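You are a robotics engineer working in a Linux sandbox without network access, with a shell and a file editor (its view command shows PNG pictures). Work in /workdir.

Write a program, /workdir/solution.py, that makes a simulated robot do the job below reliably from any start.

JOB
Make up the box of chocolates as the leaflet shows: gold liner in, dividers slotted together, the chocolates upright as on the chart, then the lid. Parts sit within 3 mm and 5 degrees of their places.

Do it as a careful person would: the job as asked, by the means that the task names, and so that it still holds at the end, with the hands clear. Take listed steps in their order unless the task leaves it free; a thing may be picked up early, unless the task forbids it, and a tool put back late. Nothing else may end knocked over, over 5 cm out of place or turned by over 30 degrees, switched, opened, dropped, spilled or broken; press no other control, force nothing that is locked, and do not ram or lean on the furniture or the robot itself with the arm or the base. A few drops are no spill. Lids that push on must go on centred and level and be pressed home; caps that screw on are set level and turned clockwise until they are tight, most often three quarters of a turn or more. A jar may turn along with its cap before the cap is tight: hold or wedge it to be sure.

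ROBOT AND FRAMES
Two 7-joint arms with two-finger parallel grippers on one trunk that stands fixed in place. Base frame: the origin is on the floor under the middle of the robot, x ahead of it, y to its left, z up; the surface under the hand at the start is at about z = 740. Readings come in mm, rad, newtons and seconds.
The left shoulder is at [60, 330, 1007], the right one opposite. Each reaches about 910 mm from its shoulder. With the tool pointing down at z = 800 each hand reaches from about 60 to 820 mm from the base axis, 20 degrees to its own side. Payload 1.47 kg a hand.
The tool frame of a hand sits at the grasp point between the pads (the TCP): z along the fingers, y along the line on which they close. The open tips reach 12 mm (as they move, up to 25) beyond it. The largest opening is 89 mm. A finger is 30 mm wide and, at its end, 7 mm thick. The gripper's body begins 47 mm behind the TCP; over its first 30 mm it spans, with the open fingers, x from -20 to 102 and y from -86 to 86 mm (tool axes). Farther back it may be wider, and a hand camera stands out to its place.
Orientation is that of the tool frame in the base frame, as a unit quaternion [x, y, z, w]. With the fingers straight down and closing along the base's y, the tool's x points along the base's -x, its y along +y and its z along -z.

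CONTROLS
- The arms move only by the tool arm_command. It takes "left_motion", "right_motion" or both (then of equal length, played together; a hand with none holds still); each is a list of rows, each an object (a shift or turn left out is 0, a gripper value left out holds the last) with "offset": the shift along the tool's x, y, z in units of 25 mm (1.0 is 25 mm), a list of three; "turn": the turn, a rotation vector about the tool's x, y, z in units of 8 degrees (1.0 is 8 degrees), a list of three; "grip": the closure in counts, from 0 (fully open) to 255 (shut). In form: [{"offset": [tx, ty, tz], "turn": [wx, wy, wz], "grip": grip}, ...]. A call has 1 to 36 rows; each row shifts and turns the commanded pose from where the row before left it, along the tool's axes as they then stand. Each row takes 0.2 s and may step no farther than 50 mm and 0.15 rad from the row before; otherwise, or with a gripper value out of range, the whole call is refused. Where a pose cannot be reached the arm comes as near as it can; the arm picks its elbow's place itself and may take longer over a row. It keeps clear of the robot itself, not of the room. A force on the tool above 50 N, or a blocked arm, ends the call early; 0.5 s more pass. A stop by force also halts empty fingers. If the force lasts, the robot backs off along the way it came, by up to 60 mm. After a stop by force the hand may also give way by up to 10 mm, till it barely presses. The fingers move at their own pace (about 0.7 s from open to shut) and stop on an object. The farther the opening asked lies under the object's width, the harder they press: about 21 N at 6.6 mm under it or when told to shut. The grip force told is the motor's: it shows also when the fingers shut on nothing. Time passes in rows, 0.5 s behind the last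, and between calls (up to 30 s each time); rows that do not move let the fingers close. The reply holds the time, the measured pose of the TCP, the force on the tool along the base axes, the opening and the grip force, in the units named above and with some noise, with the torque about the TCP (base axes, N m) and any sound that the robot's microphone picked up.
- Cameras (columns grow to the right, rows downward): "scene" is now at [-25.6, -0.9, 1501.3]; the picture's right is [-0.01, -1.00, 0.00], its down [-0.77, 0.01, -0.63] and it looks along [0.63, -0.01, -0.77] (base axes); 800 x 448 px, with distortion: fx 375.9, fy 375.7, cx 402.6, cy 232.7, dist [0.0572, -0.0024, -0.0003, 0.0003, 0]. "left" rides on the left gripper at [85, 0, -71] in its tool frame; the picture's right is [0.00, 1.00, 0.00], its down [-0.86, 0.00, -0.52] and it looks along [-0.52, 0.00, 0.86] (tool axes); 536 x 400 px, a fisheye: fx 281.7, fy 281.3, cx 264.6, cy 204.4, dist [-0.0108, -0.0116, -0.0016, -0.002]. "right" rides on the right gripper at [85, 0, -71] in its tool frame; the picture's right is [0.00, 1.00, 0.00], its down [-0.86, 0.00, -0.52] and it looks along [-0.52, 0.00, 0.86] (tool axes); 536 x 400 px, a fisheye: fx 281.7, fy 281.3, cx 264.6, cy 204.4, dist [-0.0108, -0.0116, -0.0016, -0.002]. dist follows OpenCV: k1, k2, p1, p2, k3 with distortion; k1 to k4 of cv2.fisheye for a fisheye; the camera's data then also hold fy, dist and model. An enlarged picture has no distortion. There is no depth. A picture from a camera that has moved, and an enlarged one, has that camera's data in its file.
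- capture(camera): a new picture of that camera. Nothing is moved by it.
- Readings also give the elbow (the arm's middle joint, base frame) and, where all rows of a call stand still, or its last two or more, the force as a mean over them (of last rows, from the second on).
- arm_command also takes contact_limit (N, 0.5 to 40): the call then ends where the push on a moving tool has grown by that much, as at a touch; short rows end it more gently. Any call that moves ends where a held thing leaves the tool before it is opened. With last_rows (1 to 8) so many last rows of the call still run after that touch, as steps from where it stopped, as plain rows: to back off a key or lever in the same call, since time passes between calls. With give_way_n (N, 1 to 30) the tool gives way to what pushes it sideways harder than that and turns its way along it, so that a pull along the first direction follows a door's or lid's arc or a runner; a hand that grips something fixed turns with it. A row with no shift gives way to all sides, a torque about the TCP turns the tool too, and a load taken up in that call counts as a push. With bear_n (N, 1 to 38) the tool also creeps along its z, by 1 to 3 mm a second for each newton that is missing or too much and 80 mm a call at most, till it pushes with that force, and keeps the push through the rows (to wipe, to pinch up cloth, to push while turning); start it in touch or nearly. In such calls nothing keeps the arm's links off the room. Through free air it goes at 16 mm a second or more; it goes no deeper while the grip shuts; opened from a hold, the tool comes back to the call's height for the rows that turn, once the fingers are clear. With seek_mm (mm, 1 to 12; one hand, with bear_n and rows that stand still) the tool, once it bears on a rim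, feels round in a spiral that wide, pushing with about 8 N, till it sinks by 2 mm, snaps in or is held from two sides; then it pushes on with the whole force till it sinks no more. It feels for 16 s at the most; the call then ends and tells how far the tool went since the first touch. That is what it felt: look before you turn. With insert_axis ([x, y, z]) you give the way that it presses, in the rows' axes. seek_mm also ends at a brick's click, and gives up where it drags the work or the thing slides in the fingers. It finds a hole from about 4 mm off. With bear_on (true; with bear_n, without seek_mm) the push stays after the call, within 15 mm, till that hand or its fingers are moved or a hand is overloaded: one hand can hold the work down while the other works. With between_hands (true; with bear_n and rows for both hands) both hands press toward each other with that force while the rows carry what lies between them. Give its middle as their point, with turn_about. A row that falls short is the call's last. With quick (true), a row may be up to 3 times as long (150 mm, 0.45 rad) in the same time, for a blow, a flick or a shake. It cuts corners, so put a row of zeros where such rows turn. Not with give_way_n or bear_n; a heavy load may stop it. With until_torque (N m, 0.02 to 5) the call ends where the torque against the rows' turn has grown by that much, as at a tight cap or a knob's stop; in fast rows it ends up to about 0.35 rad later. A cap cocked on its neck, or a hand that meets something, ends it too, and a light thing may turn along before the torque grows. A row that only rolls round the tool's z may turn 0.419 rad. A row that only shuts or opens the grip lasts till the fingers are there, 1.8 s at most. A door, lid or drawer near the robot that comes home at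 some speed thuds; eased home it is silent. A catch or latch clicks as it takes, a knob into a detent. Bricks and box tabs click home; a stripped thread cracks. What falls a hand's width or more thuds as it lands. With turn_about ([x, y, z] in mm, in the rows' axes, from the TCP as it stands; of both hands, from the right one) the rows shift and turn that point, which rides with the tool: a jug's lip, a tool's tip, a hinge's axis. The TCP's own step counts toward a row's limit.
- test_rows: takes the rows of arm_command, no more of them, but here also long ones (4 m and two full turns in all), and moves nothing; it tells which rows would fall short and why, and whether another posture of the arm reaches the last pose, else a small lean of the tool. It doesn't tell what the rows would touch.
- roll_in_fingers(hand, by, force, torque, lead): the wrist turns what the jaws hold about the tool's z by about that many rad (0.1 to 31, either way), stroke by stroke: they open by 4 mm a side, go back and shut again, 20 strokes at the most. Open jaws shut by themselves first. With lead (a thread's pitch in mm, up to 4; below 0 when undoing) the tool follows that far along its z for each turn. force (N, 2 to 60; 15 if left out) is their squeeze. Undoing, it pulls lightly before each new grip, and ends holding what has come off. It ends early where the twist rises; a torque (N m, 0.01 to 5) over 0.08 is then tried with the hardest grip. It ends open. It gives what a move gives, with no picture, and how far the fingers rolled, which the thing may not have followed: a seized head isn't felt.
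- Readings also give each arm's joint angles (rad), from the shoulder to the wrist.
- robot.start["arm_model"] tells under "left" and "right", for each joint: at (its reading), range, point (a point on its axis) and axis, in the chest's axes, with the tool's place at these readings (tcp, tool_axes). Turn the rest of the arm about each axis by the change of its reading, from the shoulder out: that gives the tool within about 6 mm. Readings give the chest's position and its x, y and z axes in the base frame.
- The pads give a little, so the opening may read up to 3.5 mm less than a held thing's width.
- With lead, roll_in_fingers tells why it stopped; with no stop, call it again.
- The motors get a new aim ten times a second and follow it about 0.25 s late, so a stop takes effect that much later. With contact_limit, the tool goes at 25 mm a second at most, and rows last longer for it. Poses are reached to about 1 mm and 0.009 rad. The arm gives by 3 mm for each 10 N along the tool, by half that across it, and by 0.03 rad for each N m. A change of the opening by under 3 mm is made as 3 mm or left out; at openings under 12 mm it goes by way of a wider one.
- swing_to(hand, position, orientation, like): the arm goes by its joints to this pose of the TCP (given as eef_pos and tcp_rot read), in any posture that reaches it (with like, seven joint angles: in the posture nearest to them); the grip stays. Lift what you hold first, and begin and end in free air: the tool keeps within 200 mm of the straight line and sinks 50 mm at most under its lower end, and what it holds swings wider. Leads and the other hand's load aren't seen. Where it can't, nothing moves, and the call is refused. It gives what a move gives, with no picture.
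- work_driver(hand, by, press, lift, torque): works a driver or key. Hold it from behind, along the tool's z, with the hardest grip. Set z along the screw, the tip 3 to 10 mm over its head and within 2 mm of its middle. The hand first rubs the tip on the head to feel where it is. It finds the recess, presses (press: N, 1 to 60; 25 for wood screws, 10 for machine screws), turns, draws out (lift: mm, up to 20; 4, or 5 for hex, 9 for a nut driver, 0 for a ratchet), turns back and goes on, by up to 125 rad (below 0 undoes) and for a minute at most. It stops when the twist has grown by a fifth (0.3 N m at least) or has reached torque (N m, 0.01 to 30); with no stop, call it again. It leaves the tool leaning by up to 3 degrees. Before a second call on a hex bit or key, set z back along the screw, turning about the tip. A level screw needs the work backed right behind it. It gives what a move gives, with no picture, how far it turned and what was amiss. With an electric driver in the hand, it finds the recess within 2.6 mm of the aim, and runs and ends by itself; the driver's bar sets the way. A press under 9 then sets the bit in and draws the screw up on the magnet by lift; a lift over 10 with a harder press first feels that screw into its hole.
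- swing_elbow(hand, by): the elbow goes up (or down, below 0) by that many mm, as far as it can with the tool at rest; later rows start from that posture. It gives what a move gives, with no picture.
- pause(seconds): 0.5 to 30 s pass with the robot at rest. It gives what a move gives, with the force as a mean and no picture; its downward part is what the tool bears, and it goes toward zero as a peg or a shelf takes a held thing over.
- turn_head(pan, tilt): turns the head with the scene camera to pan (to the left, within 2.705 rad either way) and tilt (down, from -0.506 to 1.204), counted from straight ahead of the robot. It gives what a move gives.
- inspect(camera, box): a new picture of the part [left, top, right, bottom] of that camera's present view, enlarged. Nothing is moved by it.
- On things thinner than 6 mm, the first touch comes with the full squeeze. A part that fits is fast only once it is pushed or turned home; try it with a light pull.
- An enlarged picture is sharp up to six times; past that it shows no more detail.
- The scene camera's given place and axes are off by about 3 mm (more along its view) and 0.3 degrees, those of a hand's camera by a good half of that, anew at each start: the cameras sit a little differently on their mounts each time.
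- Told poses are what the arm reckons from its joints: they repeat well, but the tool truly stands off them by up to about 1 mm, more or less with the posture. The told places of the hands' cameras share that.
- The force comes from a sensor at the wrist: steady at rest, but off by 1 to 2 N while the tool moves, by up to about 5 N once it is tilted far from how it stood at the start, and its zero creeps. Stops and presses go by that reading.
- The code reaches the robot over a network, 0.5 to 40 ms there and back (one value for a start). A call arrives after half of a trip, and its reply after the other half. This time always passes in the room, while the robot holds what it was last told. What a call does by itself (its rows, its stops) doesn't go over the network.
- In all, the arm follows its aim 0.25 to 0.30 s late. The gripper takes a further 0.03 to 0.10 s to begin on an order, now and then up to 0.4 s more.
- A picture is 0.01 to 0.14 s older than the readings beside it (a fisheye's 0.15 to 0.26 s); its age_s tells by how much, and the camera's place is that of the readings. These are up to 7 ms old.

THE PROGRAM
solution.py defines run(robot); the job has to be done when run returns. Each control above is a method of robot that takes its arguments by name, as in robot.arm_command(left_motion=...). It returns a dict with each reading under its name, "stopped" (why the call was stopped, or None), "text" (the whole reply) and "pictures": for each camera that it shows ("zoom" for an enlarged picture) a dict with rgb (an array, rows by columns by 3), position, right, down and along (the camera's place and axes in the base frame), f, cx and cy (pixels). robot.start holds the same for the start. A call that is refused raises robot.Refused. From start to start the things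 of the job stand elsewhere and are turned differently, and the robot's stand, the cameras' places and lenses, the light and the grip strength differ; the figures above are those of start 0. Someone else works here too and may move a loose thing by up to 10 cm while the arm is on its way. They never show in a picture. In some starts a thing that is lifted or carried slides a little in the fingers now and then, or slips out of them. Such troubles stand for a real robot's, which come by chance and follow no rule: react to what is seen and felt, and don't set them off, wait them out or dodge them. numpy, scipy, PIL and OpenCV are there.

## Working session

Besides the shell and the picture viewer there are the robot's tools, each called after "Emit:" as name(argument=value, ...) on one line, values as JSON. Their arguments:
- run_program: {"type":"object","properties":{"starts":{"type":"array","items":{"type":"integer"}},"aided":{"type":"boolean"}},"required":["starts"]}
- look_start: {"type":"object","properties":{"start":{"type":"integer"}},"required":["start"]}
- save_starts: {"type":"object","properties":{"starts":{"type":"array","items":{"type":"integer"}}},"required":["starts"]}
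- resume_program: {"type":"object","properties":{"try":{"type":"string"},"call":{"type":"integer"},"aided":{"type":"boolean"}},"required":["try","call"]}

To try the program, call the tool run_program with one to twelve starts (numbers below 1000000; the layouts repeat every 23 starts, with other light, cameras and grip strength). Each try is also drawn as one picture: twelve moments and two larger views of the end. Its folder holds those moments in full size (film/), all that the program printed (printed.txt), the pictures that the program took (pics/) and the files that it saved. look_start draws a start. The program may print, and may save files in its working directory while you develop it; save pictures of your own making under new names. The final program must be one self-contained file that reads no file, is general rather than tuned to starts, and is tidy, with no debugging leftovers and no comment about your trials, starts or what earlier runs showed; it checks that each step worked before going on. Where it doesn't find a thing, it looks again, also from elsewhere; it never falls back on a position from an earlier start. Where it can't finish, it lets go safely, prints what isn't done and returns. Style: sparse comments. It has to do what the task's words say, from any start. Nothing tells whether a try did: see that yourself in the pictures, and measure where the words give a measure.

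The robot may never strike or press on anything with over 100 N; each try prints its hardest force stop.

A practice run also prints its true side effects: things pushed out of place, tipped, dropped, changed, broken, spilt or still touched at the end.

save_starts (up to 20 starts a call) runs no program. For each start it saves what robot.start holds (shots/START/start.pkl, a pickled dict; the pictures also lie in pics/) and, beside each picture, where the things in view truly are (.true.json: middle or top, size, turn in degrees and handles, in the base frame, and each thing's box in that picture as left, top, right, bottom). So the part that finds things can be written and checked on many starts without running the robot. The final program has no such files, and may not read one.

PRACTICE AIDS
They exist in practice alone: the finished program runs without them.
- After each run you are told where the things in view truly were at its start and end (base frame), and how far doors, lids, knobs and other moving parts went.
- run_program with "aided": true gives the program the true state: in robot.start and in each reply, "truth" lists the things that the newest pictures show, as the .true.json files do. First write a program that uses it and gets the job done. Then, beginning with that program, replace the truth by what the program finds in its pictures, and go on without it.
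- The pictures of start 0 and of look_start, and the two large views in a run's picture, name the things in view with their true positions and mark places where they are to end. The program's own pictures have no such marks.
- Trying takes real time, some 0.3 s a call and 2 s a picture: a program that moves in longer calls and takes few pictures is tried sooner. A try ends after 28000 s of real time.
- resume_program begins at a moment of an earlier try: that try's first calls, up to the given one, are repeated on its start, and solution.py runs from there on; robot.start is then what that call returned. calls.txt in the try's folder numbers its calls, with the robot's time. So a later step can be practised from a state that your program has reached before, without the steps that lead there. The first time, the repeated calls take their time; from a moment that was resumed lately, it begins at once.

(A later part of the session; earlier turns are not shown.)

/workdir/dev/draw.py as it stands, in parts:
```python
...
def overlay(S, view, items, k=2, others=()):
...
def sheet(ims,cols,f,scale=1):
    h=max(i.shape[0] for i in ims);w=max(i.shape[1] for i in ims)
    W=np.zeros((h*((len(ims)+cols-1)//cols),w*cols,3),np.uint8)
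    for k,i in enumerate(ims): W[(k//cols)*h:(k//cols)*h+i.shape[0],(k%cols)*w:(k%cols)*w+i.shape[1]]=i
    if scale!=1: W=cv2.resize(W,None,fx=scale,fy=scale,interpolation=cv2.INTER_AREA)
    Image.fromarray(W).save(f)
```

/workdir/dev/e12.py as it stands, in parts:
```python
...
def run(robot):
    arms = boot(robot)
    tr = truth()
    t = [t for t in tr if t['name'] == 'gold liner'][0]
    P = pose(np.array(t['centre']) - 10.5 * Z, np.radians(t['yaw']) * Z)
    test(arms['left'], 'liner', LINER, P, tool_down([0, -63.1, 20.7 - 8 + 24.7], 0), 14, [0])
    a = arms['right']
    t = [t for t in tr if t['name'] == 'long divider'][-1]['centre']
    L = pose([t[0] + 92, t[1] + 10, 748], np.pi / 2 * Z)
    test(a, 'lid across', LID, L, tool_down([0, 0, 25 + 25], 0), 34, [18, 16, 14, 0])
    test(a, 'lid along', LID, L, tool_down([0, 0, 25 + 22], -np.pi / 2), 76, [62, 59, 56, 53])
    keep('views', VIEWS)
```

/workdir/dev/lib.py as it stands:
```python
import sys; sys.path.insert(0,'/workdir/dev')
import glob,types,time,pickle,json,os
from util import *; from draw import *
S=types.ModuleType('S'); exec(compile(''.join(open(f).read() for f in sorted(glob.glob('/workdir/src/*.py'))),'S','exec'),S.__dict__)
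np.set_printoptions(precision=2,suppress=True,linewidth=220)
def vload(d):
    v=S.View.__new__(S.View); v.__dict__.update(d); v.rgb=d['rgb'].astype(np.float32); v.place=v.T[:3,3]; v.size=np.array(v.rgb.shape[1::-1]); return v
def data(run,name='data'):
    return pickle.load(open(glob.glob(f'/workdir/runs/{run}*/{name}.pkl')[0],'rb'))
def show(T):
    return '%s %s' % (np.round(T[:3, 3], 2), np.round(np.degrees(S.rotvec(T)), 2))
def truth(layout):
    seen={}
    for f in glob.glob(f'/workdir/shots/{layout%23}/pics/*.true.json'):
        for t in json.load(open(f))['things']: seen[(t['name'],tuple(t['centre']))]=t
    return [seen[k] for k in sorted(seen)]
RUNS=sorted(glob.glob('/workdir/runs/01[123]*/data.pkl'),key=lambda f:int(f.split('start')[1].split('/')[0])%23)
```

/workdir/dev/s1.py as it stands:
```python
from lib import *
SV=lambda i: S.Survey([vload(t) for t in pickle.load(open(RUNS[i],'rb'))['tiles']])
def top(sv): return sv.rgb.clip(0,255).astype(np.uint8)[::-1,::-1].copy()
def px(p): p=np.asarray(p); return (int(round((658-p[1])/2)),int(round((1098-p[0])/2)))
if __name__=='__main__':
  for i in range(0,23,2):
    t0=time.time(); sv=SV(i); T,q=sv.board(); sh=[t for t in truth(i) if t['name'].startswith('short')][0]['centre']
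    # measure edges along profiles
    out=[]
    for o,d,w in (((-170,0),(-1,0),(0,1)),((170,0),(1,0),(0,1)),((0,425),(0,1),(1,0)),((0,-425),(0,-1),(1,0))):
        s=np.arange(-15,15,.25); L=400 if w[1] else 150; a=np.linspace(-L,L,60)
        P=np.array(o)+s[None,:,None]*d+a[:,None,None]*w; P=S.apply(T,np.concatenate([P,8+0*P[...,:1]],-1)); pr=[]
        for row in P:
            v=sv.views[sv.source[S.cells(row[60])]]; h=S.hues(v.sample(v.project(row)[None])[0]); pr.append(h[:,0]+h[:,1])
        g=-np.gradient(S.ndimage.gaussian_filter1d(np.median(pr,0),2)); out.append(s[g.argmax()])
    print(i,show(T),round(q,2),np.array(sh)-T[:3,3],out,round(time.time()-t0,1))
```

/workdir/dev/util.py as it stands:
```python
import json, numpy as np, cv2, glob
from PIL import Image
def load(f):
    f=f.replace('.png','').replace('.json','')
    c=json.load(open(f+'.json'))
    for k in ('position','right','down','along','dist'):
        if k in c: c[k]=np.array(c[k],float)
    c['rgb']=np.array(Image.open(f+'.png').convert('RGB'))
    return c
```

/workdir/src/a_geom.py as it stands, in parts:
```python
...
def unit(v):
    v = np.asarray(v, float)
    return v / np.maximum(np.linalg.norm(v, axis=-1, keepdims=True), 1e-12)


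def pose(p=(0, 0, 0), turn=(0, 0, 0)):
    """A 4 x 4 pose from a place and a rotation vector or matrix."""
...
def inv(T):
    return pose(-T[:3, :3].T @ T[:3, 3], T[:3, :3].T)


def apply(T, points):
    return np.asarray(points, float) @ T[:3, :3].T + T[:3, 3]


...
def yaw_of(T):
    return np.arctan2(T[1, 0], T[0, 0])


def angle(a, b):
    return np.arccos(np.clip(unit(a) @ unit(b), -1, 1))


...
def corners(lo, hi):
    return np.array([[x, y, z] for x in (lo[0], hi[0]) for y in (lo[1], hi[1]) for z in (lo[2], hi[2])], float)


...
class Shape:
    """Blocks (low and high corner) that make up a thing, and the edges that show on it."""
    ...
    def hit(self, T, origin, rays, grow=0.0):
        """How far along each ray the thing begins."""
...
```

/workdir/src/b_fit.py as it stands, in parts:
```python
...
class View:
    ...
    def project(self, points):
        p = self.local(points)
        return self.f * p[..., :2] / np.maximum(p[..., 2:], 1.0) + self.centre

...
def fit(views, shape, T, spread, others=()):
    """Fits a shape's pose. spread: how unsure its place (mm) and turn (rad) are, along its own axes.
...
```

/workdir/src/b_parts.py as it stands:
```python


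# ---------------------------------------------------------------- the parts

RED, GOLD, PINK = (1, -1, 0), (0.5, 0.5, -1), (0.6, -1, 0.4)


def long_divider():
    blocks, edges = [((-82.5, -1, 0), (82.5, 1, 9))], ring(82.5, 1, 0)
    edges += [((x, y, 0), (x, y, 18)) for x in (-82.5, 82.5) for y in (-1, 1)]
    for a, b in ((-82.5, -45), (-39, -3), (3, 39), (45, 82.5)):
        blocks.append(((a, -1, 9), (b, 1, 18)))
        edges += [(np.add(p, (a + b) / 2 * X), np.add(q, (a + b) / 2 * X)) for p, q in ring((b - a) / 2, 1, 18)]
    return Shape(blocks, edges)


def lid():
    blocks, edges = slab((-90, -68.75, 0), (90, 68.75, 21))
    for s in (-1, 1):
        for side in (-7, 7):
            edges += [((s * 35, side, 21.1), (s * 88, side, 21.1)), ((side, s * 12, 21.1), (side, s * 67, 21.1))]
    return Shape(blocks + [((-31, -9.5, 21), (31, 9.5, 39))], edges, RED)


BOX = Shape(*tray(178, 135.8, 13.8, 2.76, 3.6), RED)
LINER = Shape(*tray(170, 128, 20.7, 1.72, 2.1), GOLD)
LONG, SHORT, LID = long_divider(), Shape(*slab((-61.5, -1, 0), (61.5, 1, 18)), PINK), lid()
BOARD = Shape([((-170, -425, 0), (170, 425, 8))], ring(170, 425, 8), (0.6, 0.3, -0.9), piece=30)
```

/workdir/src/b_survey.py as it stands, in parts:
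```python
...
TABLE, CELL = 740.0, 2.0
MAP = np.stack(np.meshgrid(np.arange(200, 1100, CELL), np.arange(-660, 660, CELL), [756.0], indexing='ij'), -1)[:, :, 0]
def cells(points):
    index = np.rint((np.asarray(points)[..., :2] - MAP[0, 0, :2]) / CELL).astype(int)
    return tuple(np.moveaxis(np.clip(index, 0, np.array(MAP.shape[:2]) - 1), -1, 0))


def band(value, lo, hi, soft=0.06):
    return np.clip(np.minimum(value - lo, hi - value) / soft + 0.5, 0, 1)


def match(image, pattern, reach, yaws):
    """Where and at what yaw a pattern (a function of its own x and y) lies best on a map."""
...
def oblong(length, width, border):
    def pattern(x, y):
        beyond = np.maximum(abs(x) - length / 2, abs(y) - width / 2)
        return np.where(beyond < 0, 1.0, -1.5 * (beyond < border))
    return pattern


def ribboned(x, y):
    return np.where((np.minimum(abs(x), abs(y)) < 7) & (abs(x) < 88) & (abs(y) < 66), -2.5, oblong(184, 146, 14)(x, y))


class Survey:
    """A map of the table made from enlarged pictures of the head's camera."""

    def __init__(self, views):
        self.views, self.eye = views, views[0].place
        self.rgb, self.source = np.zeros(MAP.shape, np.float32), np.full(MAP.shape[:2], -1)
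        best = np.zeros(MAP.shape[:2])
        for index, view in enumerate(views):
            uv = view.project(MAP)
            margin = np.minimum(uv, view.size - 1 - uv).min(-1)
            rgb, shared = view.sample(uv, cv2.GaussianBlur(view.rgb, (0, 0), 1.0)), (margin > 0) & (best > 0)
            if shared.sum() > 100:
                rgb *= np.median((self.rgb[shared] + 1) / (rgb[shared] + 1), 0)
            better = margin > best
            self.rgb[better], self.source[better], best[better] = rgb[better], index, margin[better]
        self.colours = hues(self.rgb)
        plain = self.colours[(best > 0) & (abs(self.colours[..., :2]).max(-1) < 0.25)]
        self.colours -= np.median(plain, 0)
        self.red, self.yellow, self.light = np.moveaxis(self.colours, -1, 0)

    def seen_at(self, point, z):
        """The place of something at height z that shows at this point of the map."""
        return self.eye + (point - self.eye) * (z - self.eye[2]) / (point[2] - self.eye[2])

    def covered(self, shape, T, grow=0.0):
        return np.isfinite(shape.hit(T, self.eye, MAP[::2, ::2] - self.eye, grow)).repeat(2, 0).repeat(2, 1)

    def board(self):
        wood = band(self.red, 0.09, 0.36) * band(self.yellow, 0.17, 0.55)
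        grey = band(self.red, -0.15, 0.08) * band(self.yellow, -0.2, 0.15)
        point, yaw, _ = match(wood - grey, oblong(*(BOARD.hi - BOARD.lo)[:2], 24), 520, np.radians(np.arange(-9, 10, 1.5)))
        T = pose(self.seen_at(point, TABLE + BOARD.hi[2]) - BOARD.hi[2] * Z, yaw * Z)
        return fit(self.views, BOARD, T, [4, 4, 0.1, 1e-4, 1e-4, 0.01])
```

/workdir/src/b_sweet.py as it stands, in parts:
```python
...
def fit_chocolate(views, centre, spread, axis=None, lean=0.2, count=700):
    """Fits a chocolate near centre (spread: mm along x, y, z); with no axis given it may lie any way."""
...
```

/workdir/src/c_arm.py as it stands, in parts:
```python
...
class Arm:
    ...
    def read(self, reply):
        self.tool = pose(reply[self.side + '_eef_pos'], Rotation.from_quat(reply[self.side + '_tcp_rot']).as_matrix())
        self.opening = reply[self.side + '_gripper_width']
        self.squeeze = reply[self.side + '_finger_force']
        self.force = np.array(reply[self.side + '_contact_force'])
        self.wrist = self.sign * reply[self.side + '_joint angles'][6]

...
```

```bash
cd /workdir && sed -i 's/^BOARD = .*/BOARD = Shape(*slab((-170, -430, 0), (170, 430, 8)), (0.6, 0.3, -0.9), piece=30)/' src/b_parts.py && cd dev && sed -i 's/(0,425)/(0,430)/; s/(0,-425)/(0,-430)/; s/out.append(s\[g.argmax()\])/out.append(float(s[g.argmax()]))/' s1.py && python3 s1.py
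cat > t.py <<'EOF'
from s1 import *
ims=[]
for i in (3,12):
    sv=SV(i); T,q=sv.board(); v=sv.views[5]
    ims.append(overlay(S,v,[(S.BOARD,T)],1)); print(v.rgb.shape,v.f)
    v=sv.views[4]; ims.append(overlay(S,v,[(S.BOARD,T)],1))
sheet(ims,2,'m1.png')
EOF
python3 t.py
```

```text
0 [699.22 -18.08 740.  ] [-0.   -0.    0.34] 0.73 [-119.22 -261.92   22.  ] [4.75, 1.0, 0.5, 4.25] 0.6
2 [748.07 -68.28 739.99] [ 0.   -0.   -0.17] 0.72 [-118.07 -261.72   22.01] [5.25, 4.25, 8.5, 0.5] 0.6
4 [644.81 -72.87 740.  ] [ 0.   -0.    0.01] 0.73 [-114.81 -257.13   22.  ] [4.25, 4.5, 0.75, 9.5] 0.6
6 [697.36  30.66 740.03] [-0.    0.    0.17] 0.86 [-117.36 -260.66   21.97] [4.5, 13.0, 0.75, 1.0] 0.5
8 [742.28  20.35 739.97] [-0.    0.    0.07] 0.91 [-112.28 -250.35   22.03] [4.75, 0.75, -0.25, 0.25] 0.6
10 [646.29  26.88 739.93] [-0.    0.   -0.13] 0.86 [-116.29 -256.88   22.07] [4.0, 11.0, -0.5, -0.5] 0.5
12 [645.87  -8.53 740.01] [-0.   -0.    0.32] 0.72 [-115.87 -271.47   21.99] [4.5, 2.25, 0.75, 8.75] 0.5
14 [706.36  80.45 740.01] [-0.    0.   -0.13] 0.87 [-126.36 -260.45   21.99] [6.5, 1.0, 2.25, 0.75] 0.5
16 [698.13 -20.86 739.94] [ 0.    0.   -0.16] 0.86 [-118.13 -259.14   22.06] [4.75, -1.0, -0.5, 0.0] 0.6
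18 [698.98  32.01 739.98] [0.   0.   0.01] 0.78 [-118.98 -262.01   22.02] [6.75, 12.0, 0.5, 3.25] 0.6
20 [643.71 -73.47 739.96] [-0.    0.   -0.13] 0.83 [-113.71 -256.53   22.04] [4.0, 12.75, 0.75, 0.5] 0.5
22 [706.28 -19.77 740.03] [-0.   -0.    0.03] 0.83 [-126.28 -260.23   21.97] [6.0, 3.0, 5.0, 0.5] 0.6
(448, 800, 3) 1488.1
(448, 800, 3) 1480.2
```

View /workdir/dev/m1.png

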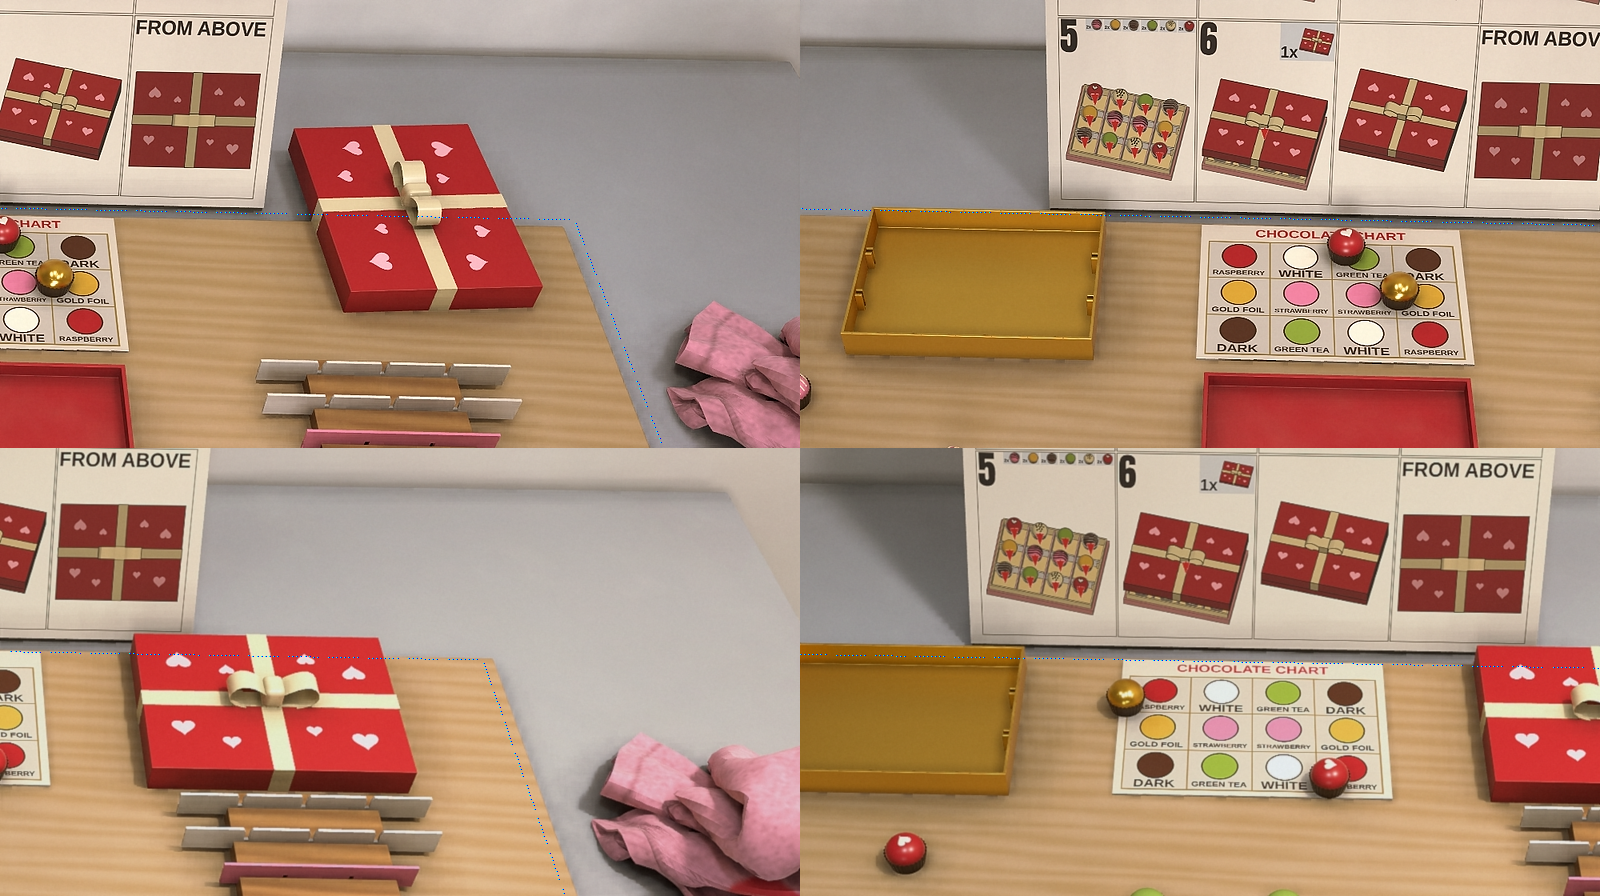

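```bash
cd /workdir && sed -i '/^BOARD = /d' src/b_parts.py && python3 - <<'EOF'
s=open('src/b_survey.py').read()
s=s[:s.index("    def board(self):")]
s+='''    def find_board(self):
        wood = band(self.red, 0.09, 0.36) * band(self.yellow, 0.17, 0.55)
        image = wood - band(self.red, -0.15, 0.08) * band(self.yellow, -0.2, 0.15)
        point, yaw, _ = match(image, oblong(340, 860, 24), 520, np.radians(np.arange(-9, 10, 1.5)))
        T, steps, bounds = pose(point, yaw * Z), np.arange(-30, 31.0), []
        for out, half, along in ((-X, 170, 400 * Y), (-Y, 430, 150 * X), (X, 170, 400 * Y), (Y, 430, 150 * X)):
            lines = (half + steps)[:, None, None] * out + np.linspace(-1, 1, 100)[:, None] * along
            profile = image[cells(apply(T, lines))].mean(1)
            side = apply(T, (half + steps[ndimage.gaussian_filter1d(profile, 2, order=1).argmin()]) * out)
            facing = (self.eye - side) @ T[:3, :3] @ out > 0
            bounds.append(apply(inv(T), self.seen_at(side, TABLE + 8 * (not facing))) @ abs(out))
        (x0, y0, x1, y1), T[2, 3] = bounds, TABLE
        self.board = Thing(Shape([((x0, y0, 0), (x1, y1, 8))]), T)
        self.leaflet = Thing(Shape([((0, -220, -10), (10, 220, 305))]), T @ pose([x1 + 10, (y0 + y1) / 2, 0], 0.58 * Y))
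        self.ground = np.maximum(self.board.top(), TABLE)
        self.open = (self.source >= 0) & ~self.covered(self.leaflet, 8)

    def rest(self, shape, point, yaw):
        """The pose in which a flat-bottomed thing lies there."""
        spots = np.stack(np.meshgrid(*[np.linspace(shape.lo[i], shape.hi[i], 25) for i in (0, 1)], 0), -1).reshape(-1, 3)
        T = pose(point, yaw * Z)
        plane = optimize.linprog([0, 0, 1], -(spots + Z), -self.ground[cells(apply(T, spots))], bounds=(None, None)).x
        return pose([*point[:2], plane[2]], yaw * Z) @ pose(turn=[plane[1], -plane[0], 0])

    def find(self, shape):
        """The box, the liner or the lid; None if it doesn't show."""
        if shape is LINER:
            image = band(self.yellow, 0.6, 2, 0.12) * band(self.red, 0.08, 0.55)
        else:
            image = band(self.red, 0.72, 2, 0.2)
        size = shape.hi - shape.lo
        pattern = ribboned if shape is LID else oblong(size[0] + 4, size[1] + 4, 12)
        if shape is BOX:
            image = ndimage.grey_opening(image, 9) - 2 * (ndimage.grey_closing(image, 17) - image)
        point, yaw, score = match(image * self.open, pattern, 132, np.radians(np.arange(0, 180, 3)))
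        point = self.seen_at(point, self.ground[cells(point)] + (18 if shape is LID else size[2] / 2))
        start = self.rest(shape, point, yaw)
        T, quality = fit(self.views, shape, start, [3.5, 3.5, 0.5, 0.012, 0.012, 0.04])
        print(round(score,2), round(quality,2), end=' | ')
        return Thing(shape, T) if score > 0.4 else None
'''
s=s.replace('''    def covered(self, shape, T, grow=0.0):
        return np.isfinite(shape.hit(T, self.eye,''','''    def covered(self, thing, grow=0.0):
        return np.isfinite(thing.shape.hit(thing.pose, self.eye,''')
s=s.replace('''class Survey:''','''class Thing:
    def __init__(self, shape, T):
        self.shape, self.pose = shape, T

    @property
    def place(self):
        return self.pose[:3, 3]

    def top(self, grow=0.0):
        """A map of the thing's height."""
        heights = np.zeros(MAP.shape[:2])
        i, j = cells(apply(self.pose, corners(self.shape.lo - grow, self.shape.hi + grow)))
        part = np.s_[i.min():i.max() + 1, j.min():j.max() + 1]
        sky = self.place + 1e6 * Z
        depth = self.shape.hit(self.pose, sky, unit(MAP[part] - sky), grow)
        heights[part] = np.maximum(sky[2] - depth, 0)
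        return heights


class Survey:''')
s=s.replace("        self.red, self.yellow, self.light = np.moveaxis(self.colours, -1, 0)\n","        self.red, self.yellow, self.light = np.moveaxis(self.colours, -1, 0)\n        self.find_board()\n")
open('src/b_survey.py','w').write(s)
EOF
cd dev && cat > s2.py <<'EOF'
from s1 import *
for i in range(23):
    t0=time.time(); sv=SV(i); tr=truth(i); print(i,(sv.board.shape.hi-sv.board.shape.lo)[:2].round(),end=' ')
    for shape,name in ((S.BOX,'red box'),(S.LINER,'gold liner'),(S.LID,None)):
        th=sv.find(shape)
        if th is None: print('NONE',end=' '); continue
        c=S.apply(th.pose,[0,0,shape.hi[2]/2]); tilt=np.degrees(S.angle(th.pose[:3,2],S.Z))
        t=[t for t in tr if name and t['name'].startswith(name)]
        if t: t=t[0]; print((c-t['centre']).round(),round((np.degrees(S.yaw_of(th.pose))-t['yaw']+90)%180-90),round(tilt-t['tilt']),end='  ')
        else: print(th.place.round(),round(np.degrees(S.yaw_of(th.pose))),round(tilt,1),end=' ')
    print(round(time.time()-t0,1))
EOF
python3 -c "
from lib import *
print(truth(0)[0])"; python3 s2.py
```

```text
{'name': 'dark chocolate', 'centre': [610.0, 375.0, 758.0], 'size': [27.0, 27.0, 21.0], 'yaw': -90.0, 'tilt': 0, 'foot_top_z': [748.0, 769.0], 'box': [347, 213, 362, 229]}
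0 [341. 863.] 0.89 1.0 | [ 3. -0.  0.] 0 1  0.84 0.96 | [4. 2. 0.] 0 0  0.54 0.96 | [ 801. -272.  748.] 90 0.3 2.5
1 [337. 855.] 0.94 0.99 | [-1.  3. -2.] -1 0  0.82 1.0 | [-0.  2. -0.] 0 0  0.66 0.86 | [ 826. -282.  748.] 0 1.0 2.0
2 [344. 869.] 0.88 0.99 | [ 2.  5. -0.] 0 1  0.83 0.97 | [9. 8. 1.] 0 1  0.54 0.68 | [554. -24. 745.] 90 0.7 2.3
3 [333. 851.] 0.98 0.99 | [-7.  3.  1.] 0 2  0.83 0.98 | [-7.  0. -0.] -1 1  0.64 0.73 | [ 802. -378.  747.] 3 1.9 2.5
4 [343. 869.] 0.93 0.99 | [-0. -7.  1.] 0 1  0.87 0.87 | [ 4. -4.  0.] 0 1  0.54 0.99 | [ 747. -331.  748.] 90 0.2 2.2
5 [336. 856.] 0.94 1.0 | [-2.  2. -0.] 0 1  0.8 0.99 | [-3.  2. -0.] 0 0  0.53 0.88 | [ 790. -168.  748.] 90 1.0 2.2
6 [339. 861.] 0.94 1.0 | [2. 1. 1.] 0 0  0.81 0.96 | [2. 2. 1.] 0 0  0.53 0.96 | [ 798. -221.  747.] 90 0.5 2.2
7 [342. 865.] 0.95 0.97 | [ 4. -4.  2.] 0 0  0.82 0.96 | [ 6. -2. -0.] 0 1  0.59 0.59 | [633. -22. 748.] 90 1.0 2.1
8 [338. 861.] 0.99 0.94 | [-2. -9.  1.] 0 1  0.82 1.0 | [-3. -9.  0.] 0 0  0.59 0.61 | [684.  19. 748.] 90 0.4 2.3
9 [334. 854.] 0.88 1.0 | [-2. -3. -1.] 0 -1  0.82 1.0 | [-3. -5. -0.] -1 1  0.61 0.89 | [ 857. -349.  748.] 93 1.3 2.5
10 [338. 858.] 0.95 1.0 | [ 1. -3.  0.] 0 0  0.87 1.0 | [ 1. -3.  0.] 0 0  0.56 0.93 | [ 744. -224.  747.] 90 1.1 2.3
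11 [342. 865.] 0.94 1.0 | [10.  5.  1.] 0 0  0.79 0.97 | [14.  7.  1.] 0 1  0.56 0.99 | [ 805. -167.  748.] 90 0.3 2.1
12 [341. 869.] 0.89 0.97 | [-1.  6.  0.] 0 1  0.83 0.97 | [ 2. 10.  1.] 0 1  0.54 0.99 | [ 748. -265.  748.] 90 0.3 2.1
13 [339. 858.] 0.96 1.0 | [-0.  2.  0.] 0 0  0.83 1.0 | [2. 1. 0.] 0 0  0.58 0.59 | [ 627. -115.  748.] 89 1.5 2.1
14 [342. 862.] 0.93 0.98 | [10.  1.  1.] -1 0  0.8 1.0 | [12.  2.  1.] 0 1  0.54 0.98 | [ 805. -171.  747.] 90 0.2 1.8
15 [338. 858.] 0.97 1.0 | [ 6. -3. -2.] 0 -1  0.82 1.0 | [ 6. -3.  0.] 0 0  0.67 0.96 | [ 809. -293.  747.] 170 0.9 1.9
16 [338. 859.] 0.99 0.98 | [ 3. -1.  0.] 0 0  0.84 1.0 | [ 4. -1.  0.] 0 0  0.57 0.61 | [630. -18. 748.] 90 1.6 2.1
17 [341. 865.] 0.98 1.0 | [6. 3. 1.] 0 0  0.82 0.95 | [10.  5.  0.] 0 1  0.68 0.96 | [ 836. -272.  748.] 4 0.1 1.9
18 [340. 865.] 0.95 1.0 | [ 2. -0.  1.] 0 1  0.81 0.96 | [4. 1. 0.] 0 0  0.59 0.56 | [630.  28. 748.] 90 1.2 2.3
19 [338. 862.] 0.88 1.0 | [ 1. -4. -0.] 0 0  0.89 1.0 | [ 3. -4. -1.] 0 0  0.53 0.98 | [ 848. -277.  747.] 90 0.5 2.1
20 [338. 861.] 0.91 1.0 | [-2. -3. -0.] 0 0  0.78 0.99 | [ 0. -3.  0.] -1 0  0.56 0.93 | [ 742. -325.  748.] 90 0.7 2.0
21 [350. 860.] 0.94 1.0 | [-2. -6. -0.] 0 1  0.87 1.0 | [-3. -6. -0.] 0 0  0.56 0.92 | [ 843. -327.  748.] 90 0.7 1.9
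22 [343. 865.] 0.95 1.0 | [10.  2.  2.] 0 1  0.87 0.96 | [14.  5. -0.] 0 1  0.55 1.0 | [ 808. -270.  748.] 90 0.2 1.8
```

```bash
cd /workdir && python3 - <<'EOF'
s=open('src/b_survey.py').read()
s=s.replace('''    return np.where((np.minimum(abs(x), abs(y)) < 7) & (abs(x) < 88) & (abs(y) < 66), -2.5, oblong(184, 146, 14)(x, y))
''','''    return np.where(np.minimum(abs(x), abs(y)) < 4.5, -5.0, 1.0) * (abs(x) < 88) * (abs(y) < 66)


def barred(x, y):
    return np.cos(y * np.pi / 15) * (abs(x) < 60) * (abs(y) < 53) - 0.3 * (abs(abs(y) - 60) < 6) * (abs(x) < 60)
''')
s=s[:s.index("        start = self.rest(shape, point, yaw)")]
s+='''        T, quality = fit(self.views, shape, self.rest(shape, point, yaw), [3.5, 3.5, 0.5, 0.012, 0.012, 0.04])
        self.dev = score, quality
        return Thing(shape, T) if score > 0.35 and quality > 0.5 else None

    def find_rack(self):
        """The rack and its dividers: three pink ones side by side, then two white ones."""
        pink = band(self.red, 0.33, 0.85, 0.1) * band(self.yellow, -0.4, 0.12, 0.1)
        point, yaw, score = match(pink * self.open, barred, 92, np.radians(np.arange(0, 180, 3)))
        self.dev = score
        if score < 0.3:
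            return None, []
        line = np.outer(np.arange(-78, 79, 2), X) + 60 * Y
        T = min((pose(point, turn * Z) for turn in (yaw, yaw + np.pi)), key=lambda T: self.yellow[cells(apply(T, line))].mean())
        T[:3, 3] = self.seen_at(point, self.ground[cells(point)] + 17) - 12 * Z
        return Thing(RACK, T), [Thing(LONG if i > 1 else SHORT, T @ pose(30 * i * Y)) for i in range(-1, 4)]

    def view_of(self, point):
        return max(self.views, key=lambda v: np.minimum(v.project(point), v.size - v.project(point)).min())

    def blobs(self, things):
        """Places where something of a chocolate's size stands out, with its dark cup toward the camera."""
        def disc(image, radius):
            return cv2.GaussianBlur(np.float32(image), (0, 0), radius / 2 / CELL)

        coarse = np.uint8(np.clip(self.colours[::2, ::2] * 70 + 128, 0, 255))
        differ = self.colours - (cv2.medianBlur(coarse, 15).repeat(2, 0).repeat(2, 1) - 128.0) / 70
        dark = disc(np.clip(-differ[..., 2] - 0.25, 0, 0.6), 6)
        cup = dark[cells(MAP + 15 * unit((self.eye - MAP) * [1, 1, 0]))]
        dome = disc(np.minimum(np.linalg.norm(differ * [1, 1, 0.6], axis=-1), 0.5), 11)
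        value = np.sqrt(cup * dome) * self.open
        for thing in things:
            value[self.covered(thing, 3)] = 0
        peaks = (value == ndimage.maximum_filter(value, 11)) & (value > 0.1)
        self.value = value
        return MAP[peaks][np.argsort(-value[peaks])]

    def find_chocolates(self, things):
        found = []
        for point in self.blobs(things)[:70]:
            centre = self.seen_at(point, self.ground[cells(point)] + 14) - 3.5 * Z
            sweet = fit_chocolate([self.view_of(centre)], centre, [3, 3, 0.5], count=300)
            found.append(sweet)
        return found
'''
open('src/b_survey.py','w').write(s)
EOF
echo "RACK = Shape([((-46, -52, -5), (46, 112, 8))])" >> src/b_parts.py
cd dev && cat > s3.py <<'EOF'
from s1 import *
res=[]
for i in range(23):
    t0=time.time(); sv=SV(i); tr=truth(i); things=[sv.find(s) for s in (S.BOX,S.LINER,S.LID)]; dl=sv.dev
    rack,divs=sv.find_rack(); off=S.apply(things[0].pose,[0,0,6.9])-[t for t in tr if t['name'].startswith('red')][0]['centre']
    sh=np.array([t['centre'] for t in tr if t['name'].startswith('short')]).mean(0)
    print(i,'lid',np.round(dl,2),things[2].place.round(),'rack',round(sv.dev,2),(rack.place+[0,0,9]-sh-off).round(),round(np.degrees(S.yaw_of(rack.pose))),end=' ')
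    b=sv.blobs(things+[rack]+divs); ch=[t for t in tr if 'choc' in t['name']]
    d=np.array([np.linalg.norm(b[:,:2]-(t['centre']+off)[:2],axis=1) for t in ch]); print(len(b),'maxd',d.min(1).max().round(),'rank',d.argmin(1).max(),'val',sv.value[S.cells(b[d.argmin(1)])].min().round(2),round(time.time()-t0,1))
    im=top(sv)
    for p in b: cv2.circle(im,px(p),8,(0,255,255),1)
    res.append(im[60:420])
sheet([res[i] for i in (0,3,10,14,18,21)],3,'m1.png')
EOF
python3 s3.py
```

```text
0 lid [0.7  0.96] [ 801. -272.  748.] rack 0.92 [ 5. -3. -0.] -90 80 maxd 7.0 rank 51 val 0.24 2.2
1 lid [0.86 0.87] [ 826. -282.  748.] rack 0.86 [-4. -1.  2.] -90 84 maxd 6.0 rank 43 val 0.33 2.1
2 lid [0.72 1.  ] [ 850. -319.  747.] rack 0.85 [ 3. -6. -0.] -90 88 maxd 12.0 rank 39 val 0.35 2.1
3 lid [0.82 0.82] [ 801. -377.  748.] rack 0.9 [ 1. -0. -1.] -90 76 maxd 5.0 rank 47 val 0.28 2.1
4 lid [0.73 0.99] [ 747. -331.  748.] rack 0.8 [ 2. -6. -1.] -90 87 maxd 7.0 rank 40 val 0.35 2.1
5 lid [0.7  0.82] [ 790. -168.  748.] rack 0.9 [ 1. -3.  0.] -90 79 maxd 7.0 rank 44 val 0.34 2.0
6 lid [0.69 0.96] [ 798. -221.  747.] rack 0.83 [ 1. -3. -1.] -90 96 maxd 4.0 rank 50 val 0.33 2.0
7 lid [0.7  0.99] [ 801. -277.  748.] rack 0.83 [ 3. -4. -2.] -90 87 maxd 5.0 rank 42 val 0.35 2.1
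8 lid [0.68 0.96] [ 843. -231.  747.] rack 0.86 [ 3. -5. -1.] -90 76 maxd 6.0 rank 45 val 0.25 2.1
9 lid [0.78 0.89] [ 857. -349.  748.] rack 0.87 [-2. -0.  0.] -90 79 maxd 24.0 rank 41 val 0.32 2.1
10 lid [0.7  0.96] [ 744. -224.  747.] rack 0.91 [ 1. -3. -0.] -90 87 maxd 3.0 rank 49 val 0.27 2.1
11 lid [0.72 0.99] [ 805. -167.  748.] rack 0.79 [-2. -2. -1.] -90 95 maxd 6.0 rank 45 val 0.33 2.1
12 lid [0.71 0.99] [ 748. -265.  748.] rack 0.75 [ 3. -1. -0.] -90 94 maxd 10.0 rank 51 val 0.28 2.0
13 lid [0.72 0.91] [ 791. -370.  748.] rack 0.74 [-5.  4. -0.] -90 73 maxd 7.0 rank 51 val 0.22 1.9
14 lid [0.7  0.98] [ 805. -171.  747.] rack 0.9 [ 1. -6. -1.] -90 68 maxd 9.0 rank 40 val 0.28 2.0
15 lid [0.81 0.96] [ 809. -293.  747.] rack 0.84 [-1. -3.  2.] -90 96 maxd 6.0 rank 48 val 0.32 2.0
16 lid [0.71 0.91] [ 795. -273.  748.] rack 0.82 [ 0. -3. -1.] -90 85 maxd 4.0 rank 42 val 0.34 2.0
17 lid [0.8  0.96] [ 836. -272.  748.] rack 0.85 [ 1. -6. -1.] -90 93 maxd 5.0 rank 50 val 0.31 2.0
18 lid [0.7  0.98] [ 797. -222.  747.] rack 0.9 [ 1. -6. -1.] -90 79 maxd 9.0 rank 54 val 0.23 2.0
19 lid [0.7  0.97] [ 848. -277.  747.] rack 0.89 [ 3. -3.  0.] -90 75 maxd 3.0 rank 40 val 0.31 1.9
20 lid [0.71 0.94] [ 742. -325.  747.] rack 0.77 [-0. -2.  0.] -90 86 maxd 5.0 rank 54 val 0.25 1.9
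21 lid [0.74 0.92] [ 843. -327.  748.] rack 0.81 [ 2. -3.  0.] -90 95 maxd 8.0 rank 48 val 0.31 2.0
22 lid [0.71 1.  ] [ 808. -270.  748.] rack 0.88 [ 1. -6. -2.] -90 76 maxd 7.0 rank 43 val 0.34 1.9
```

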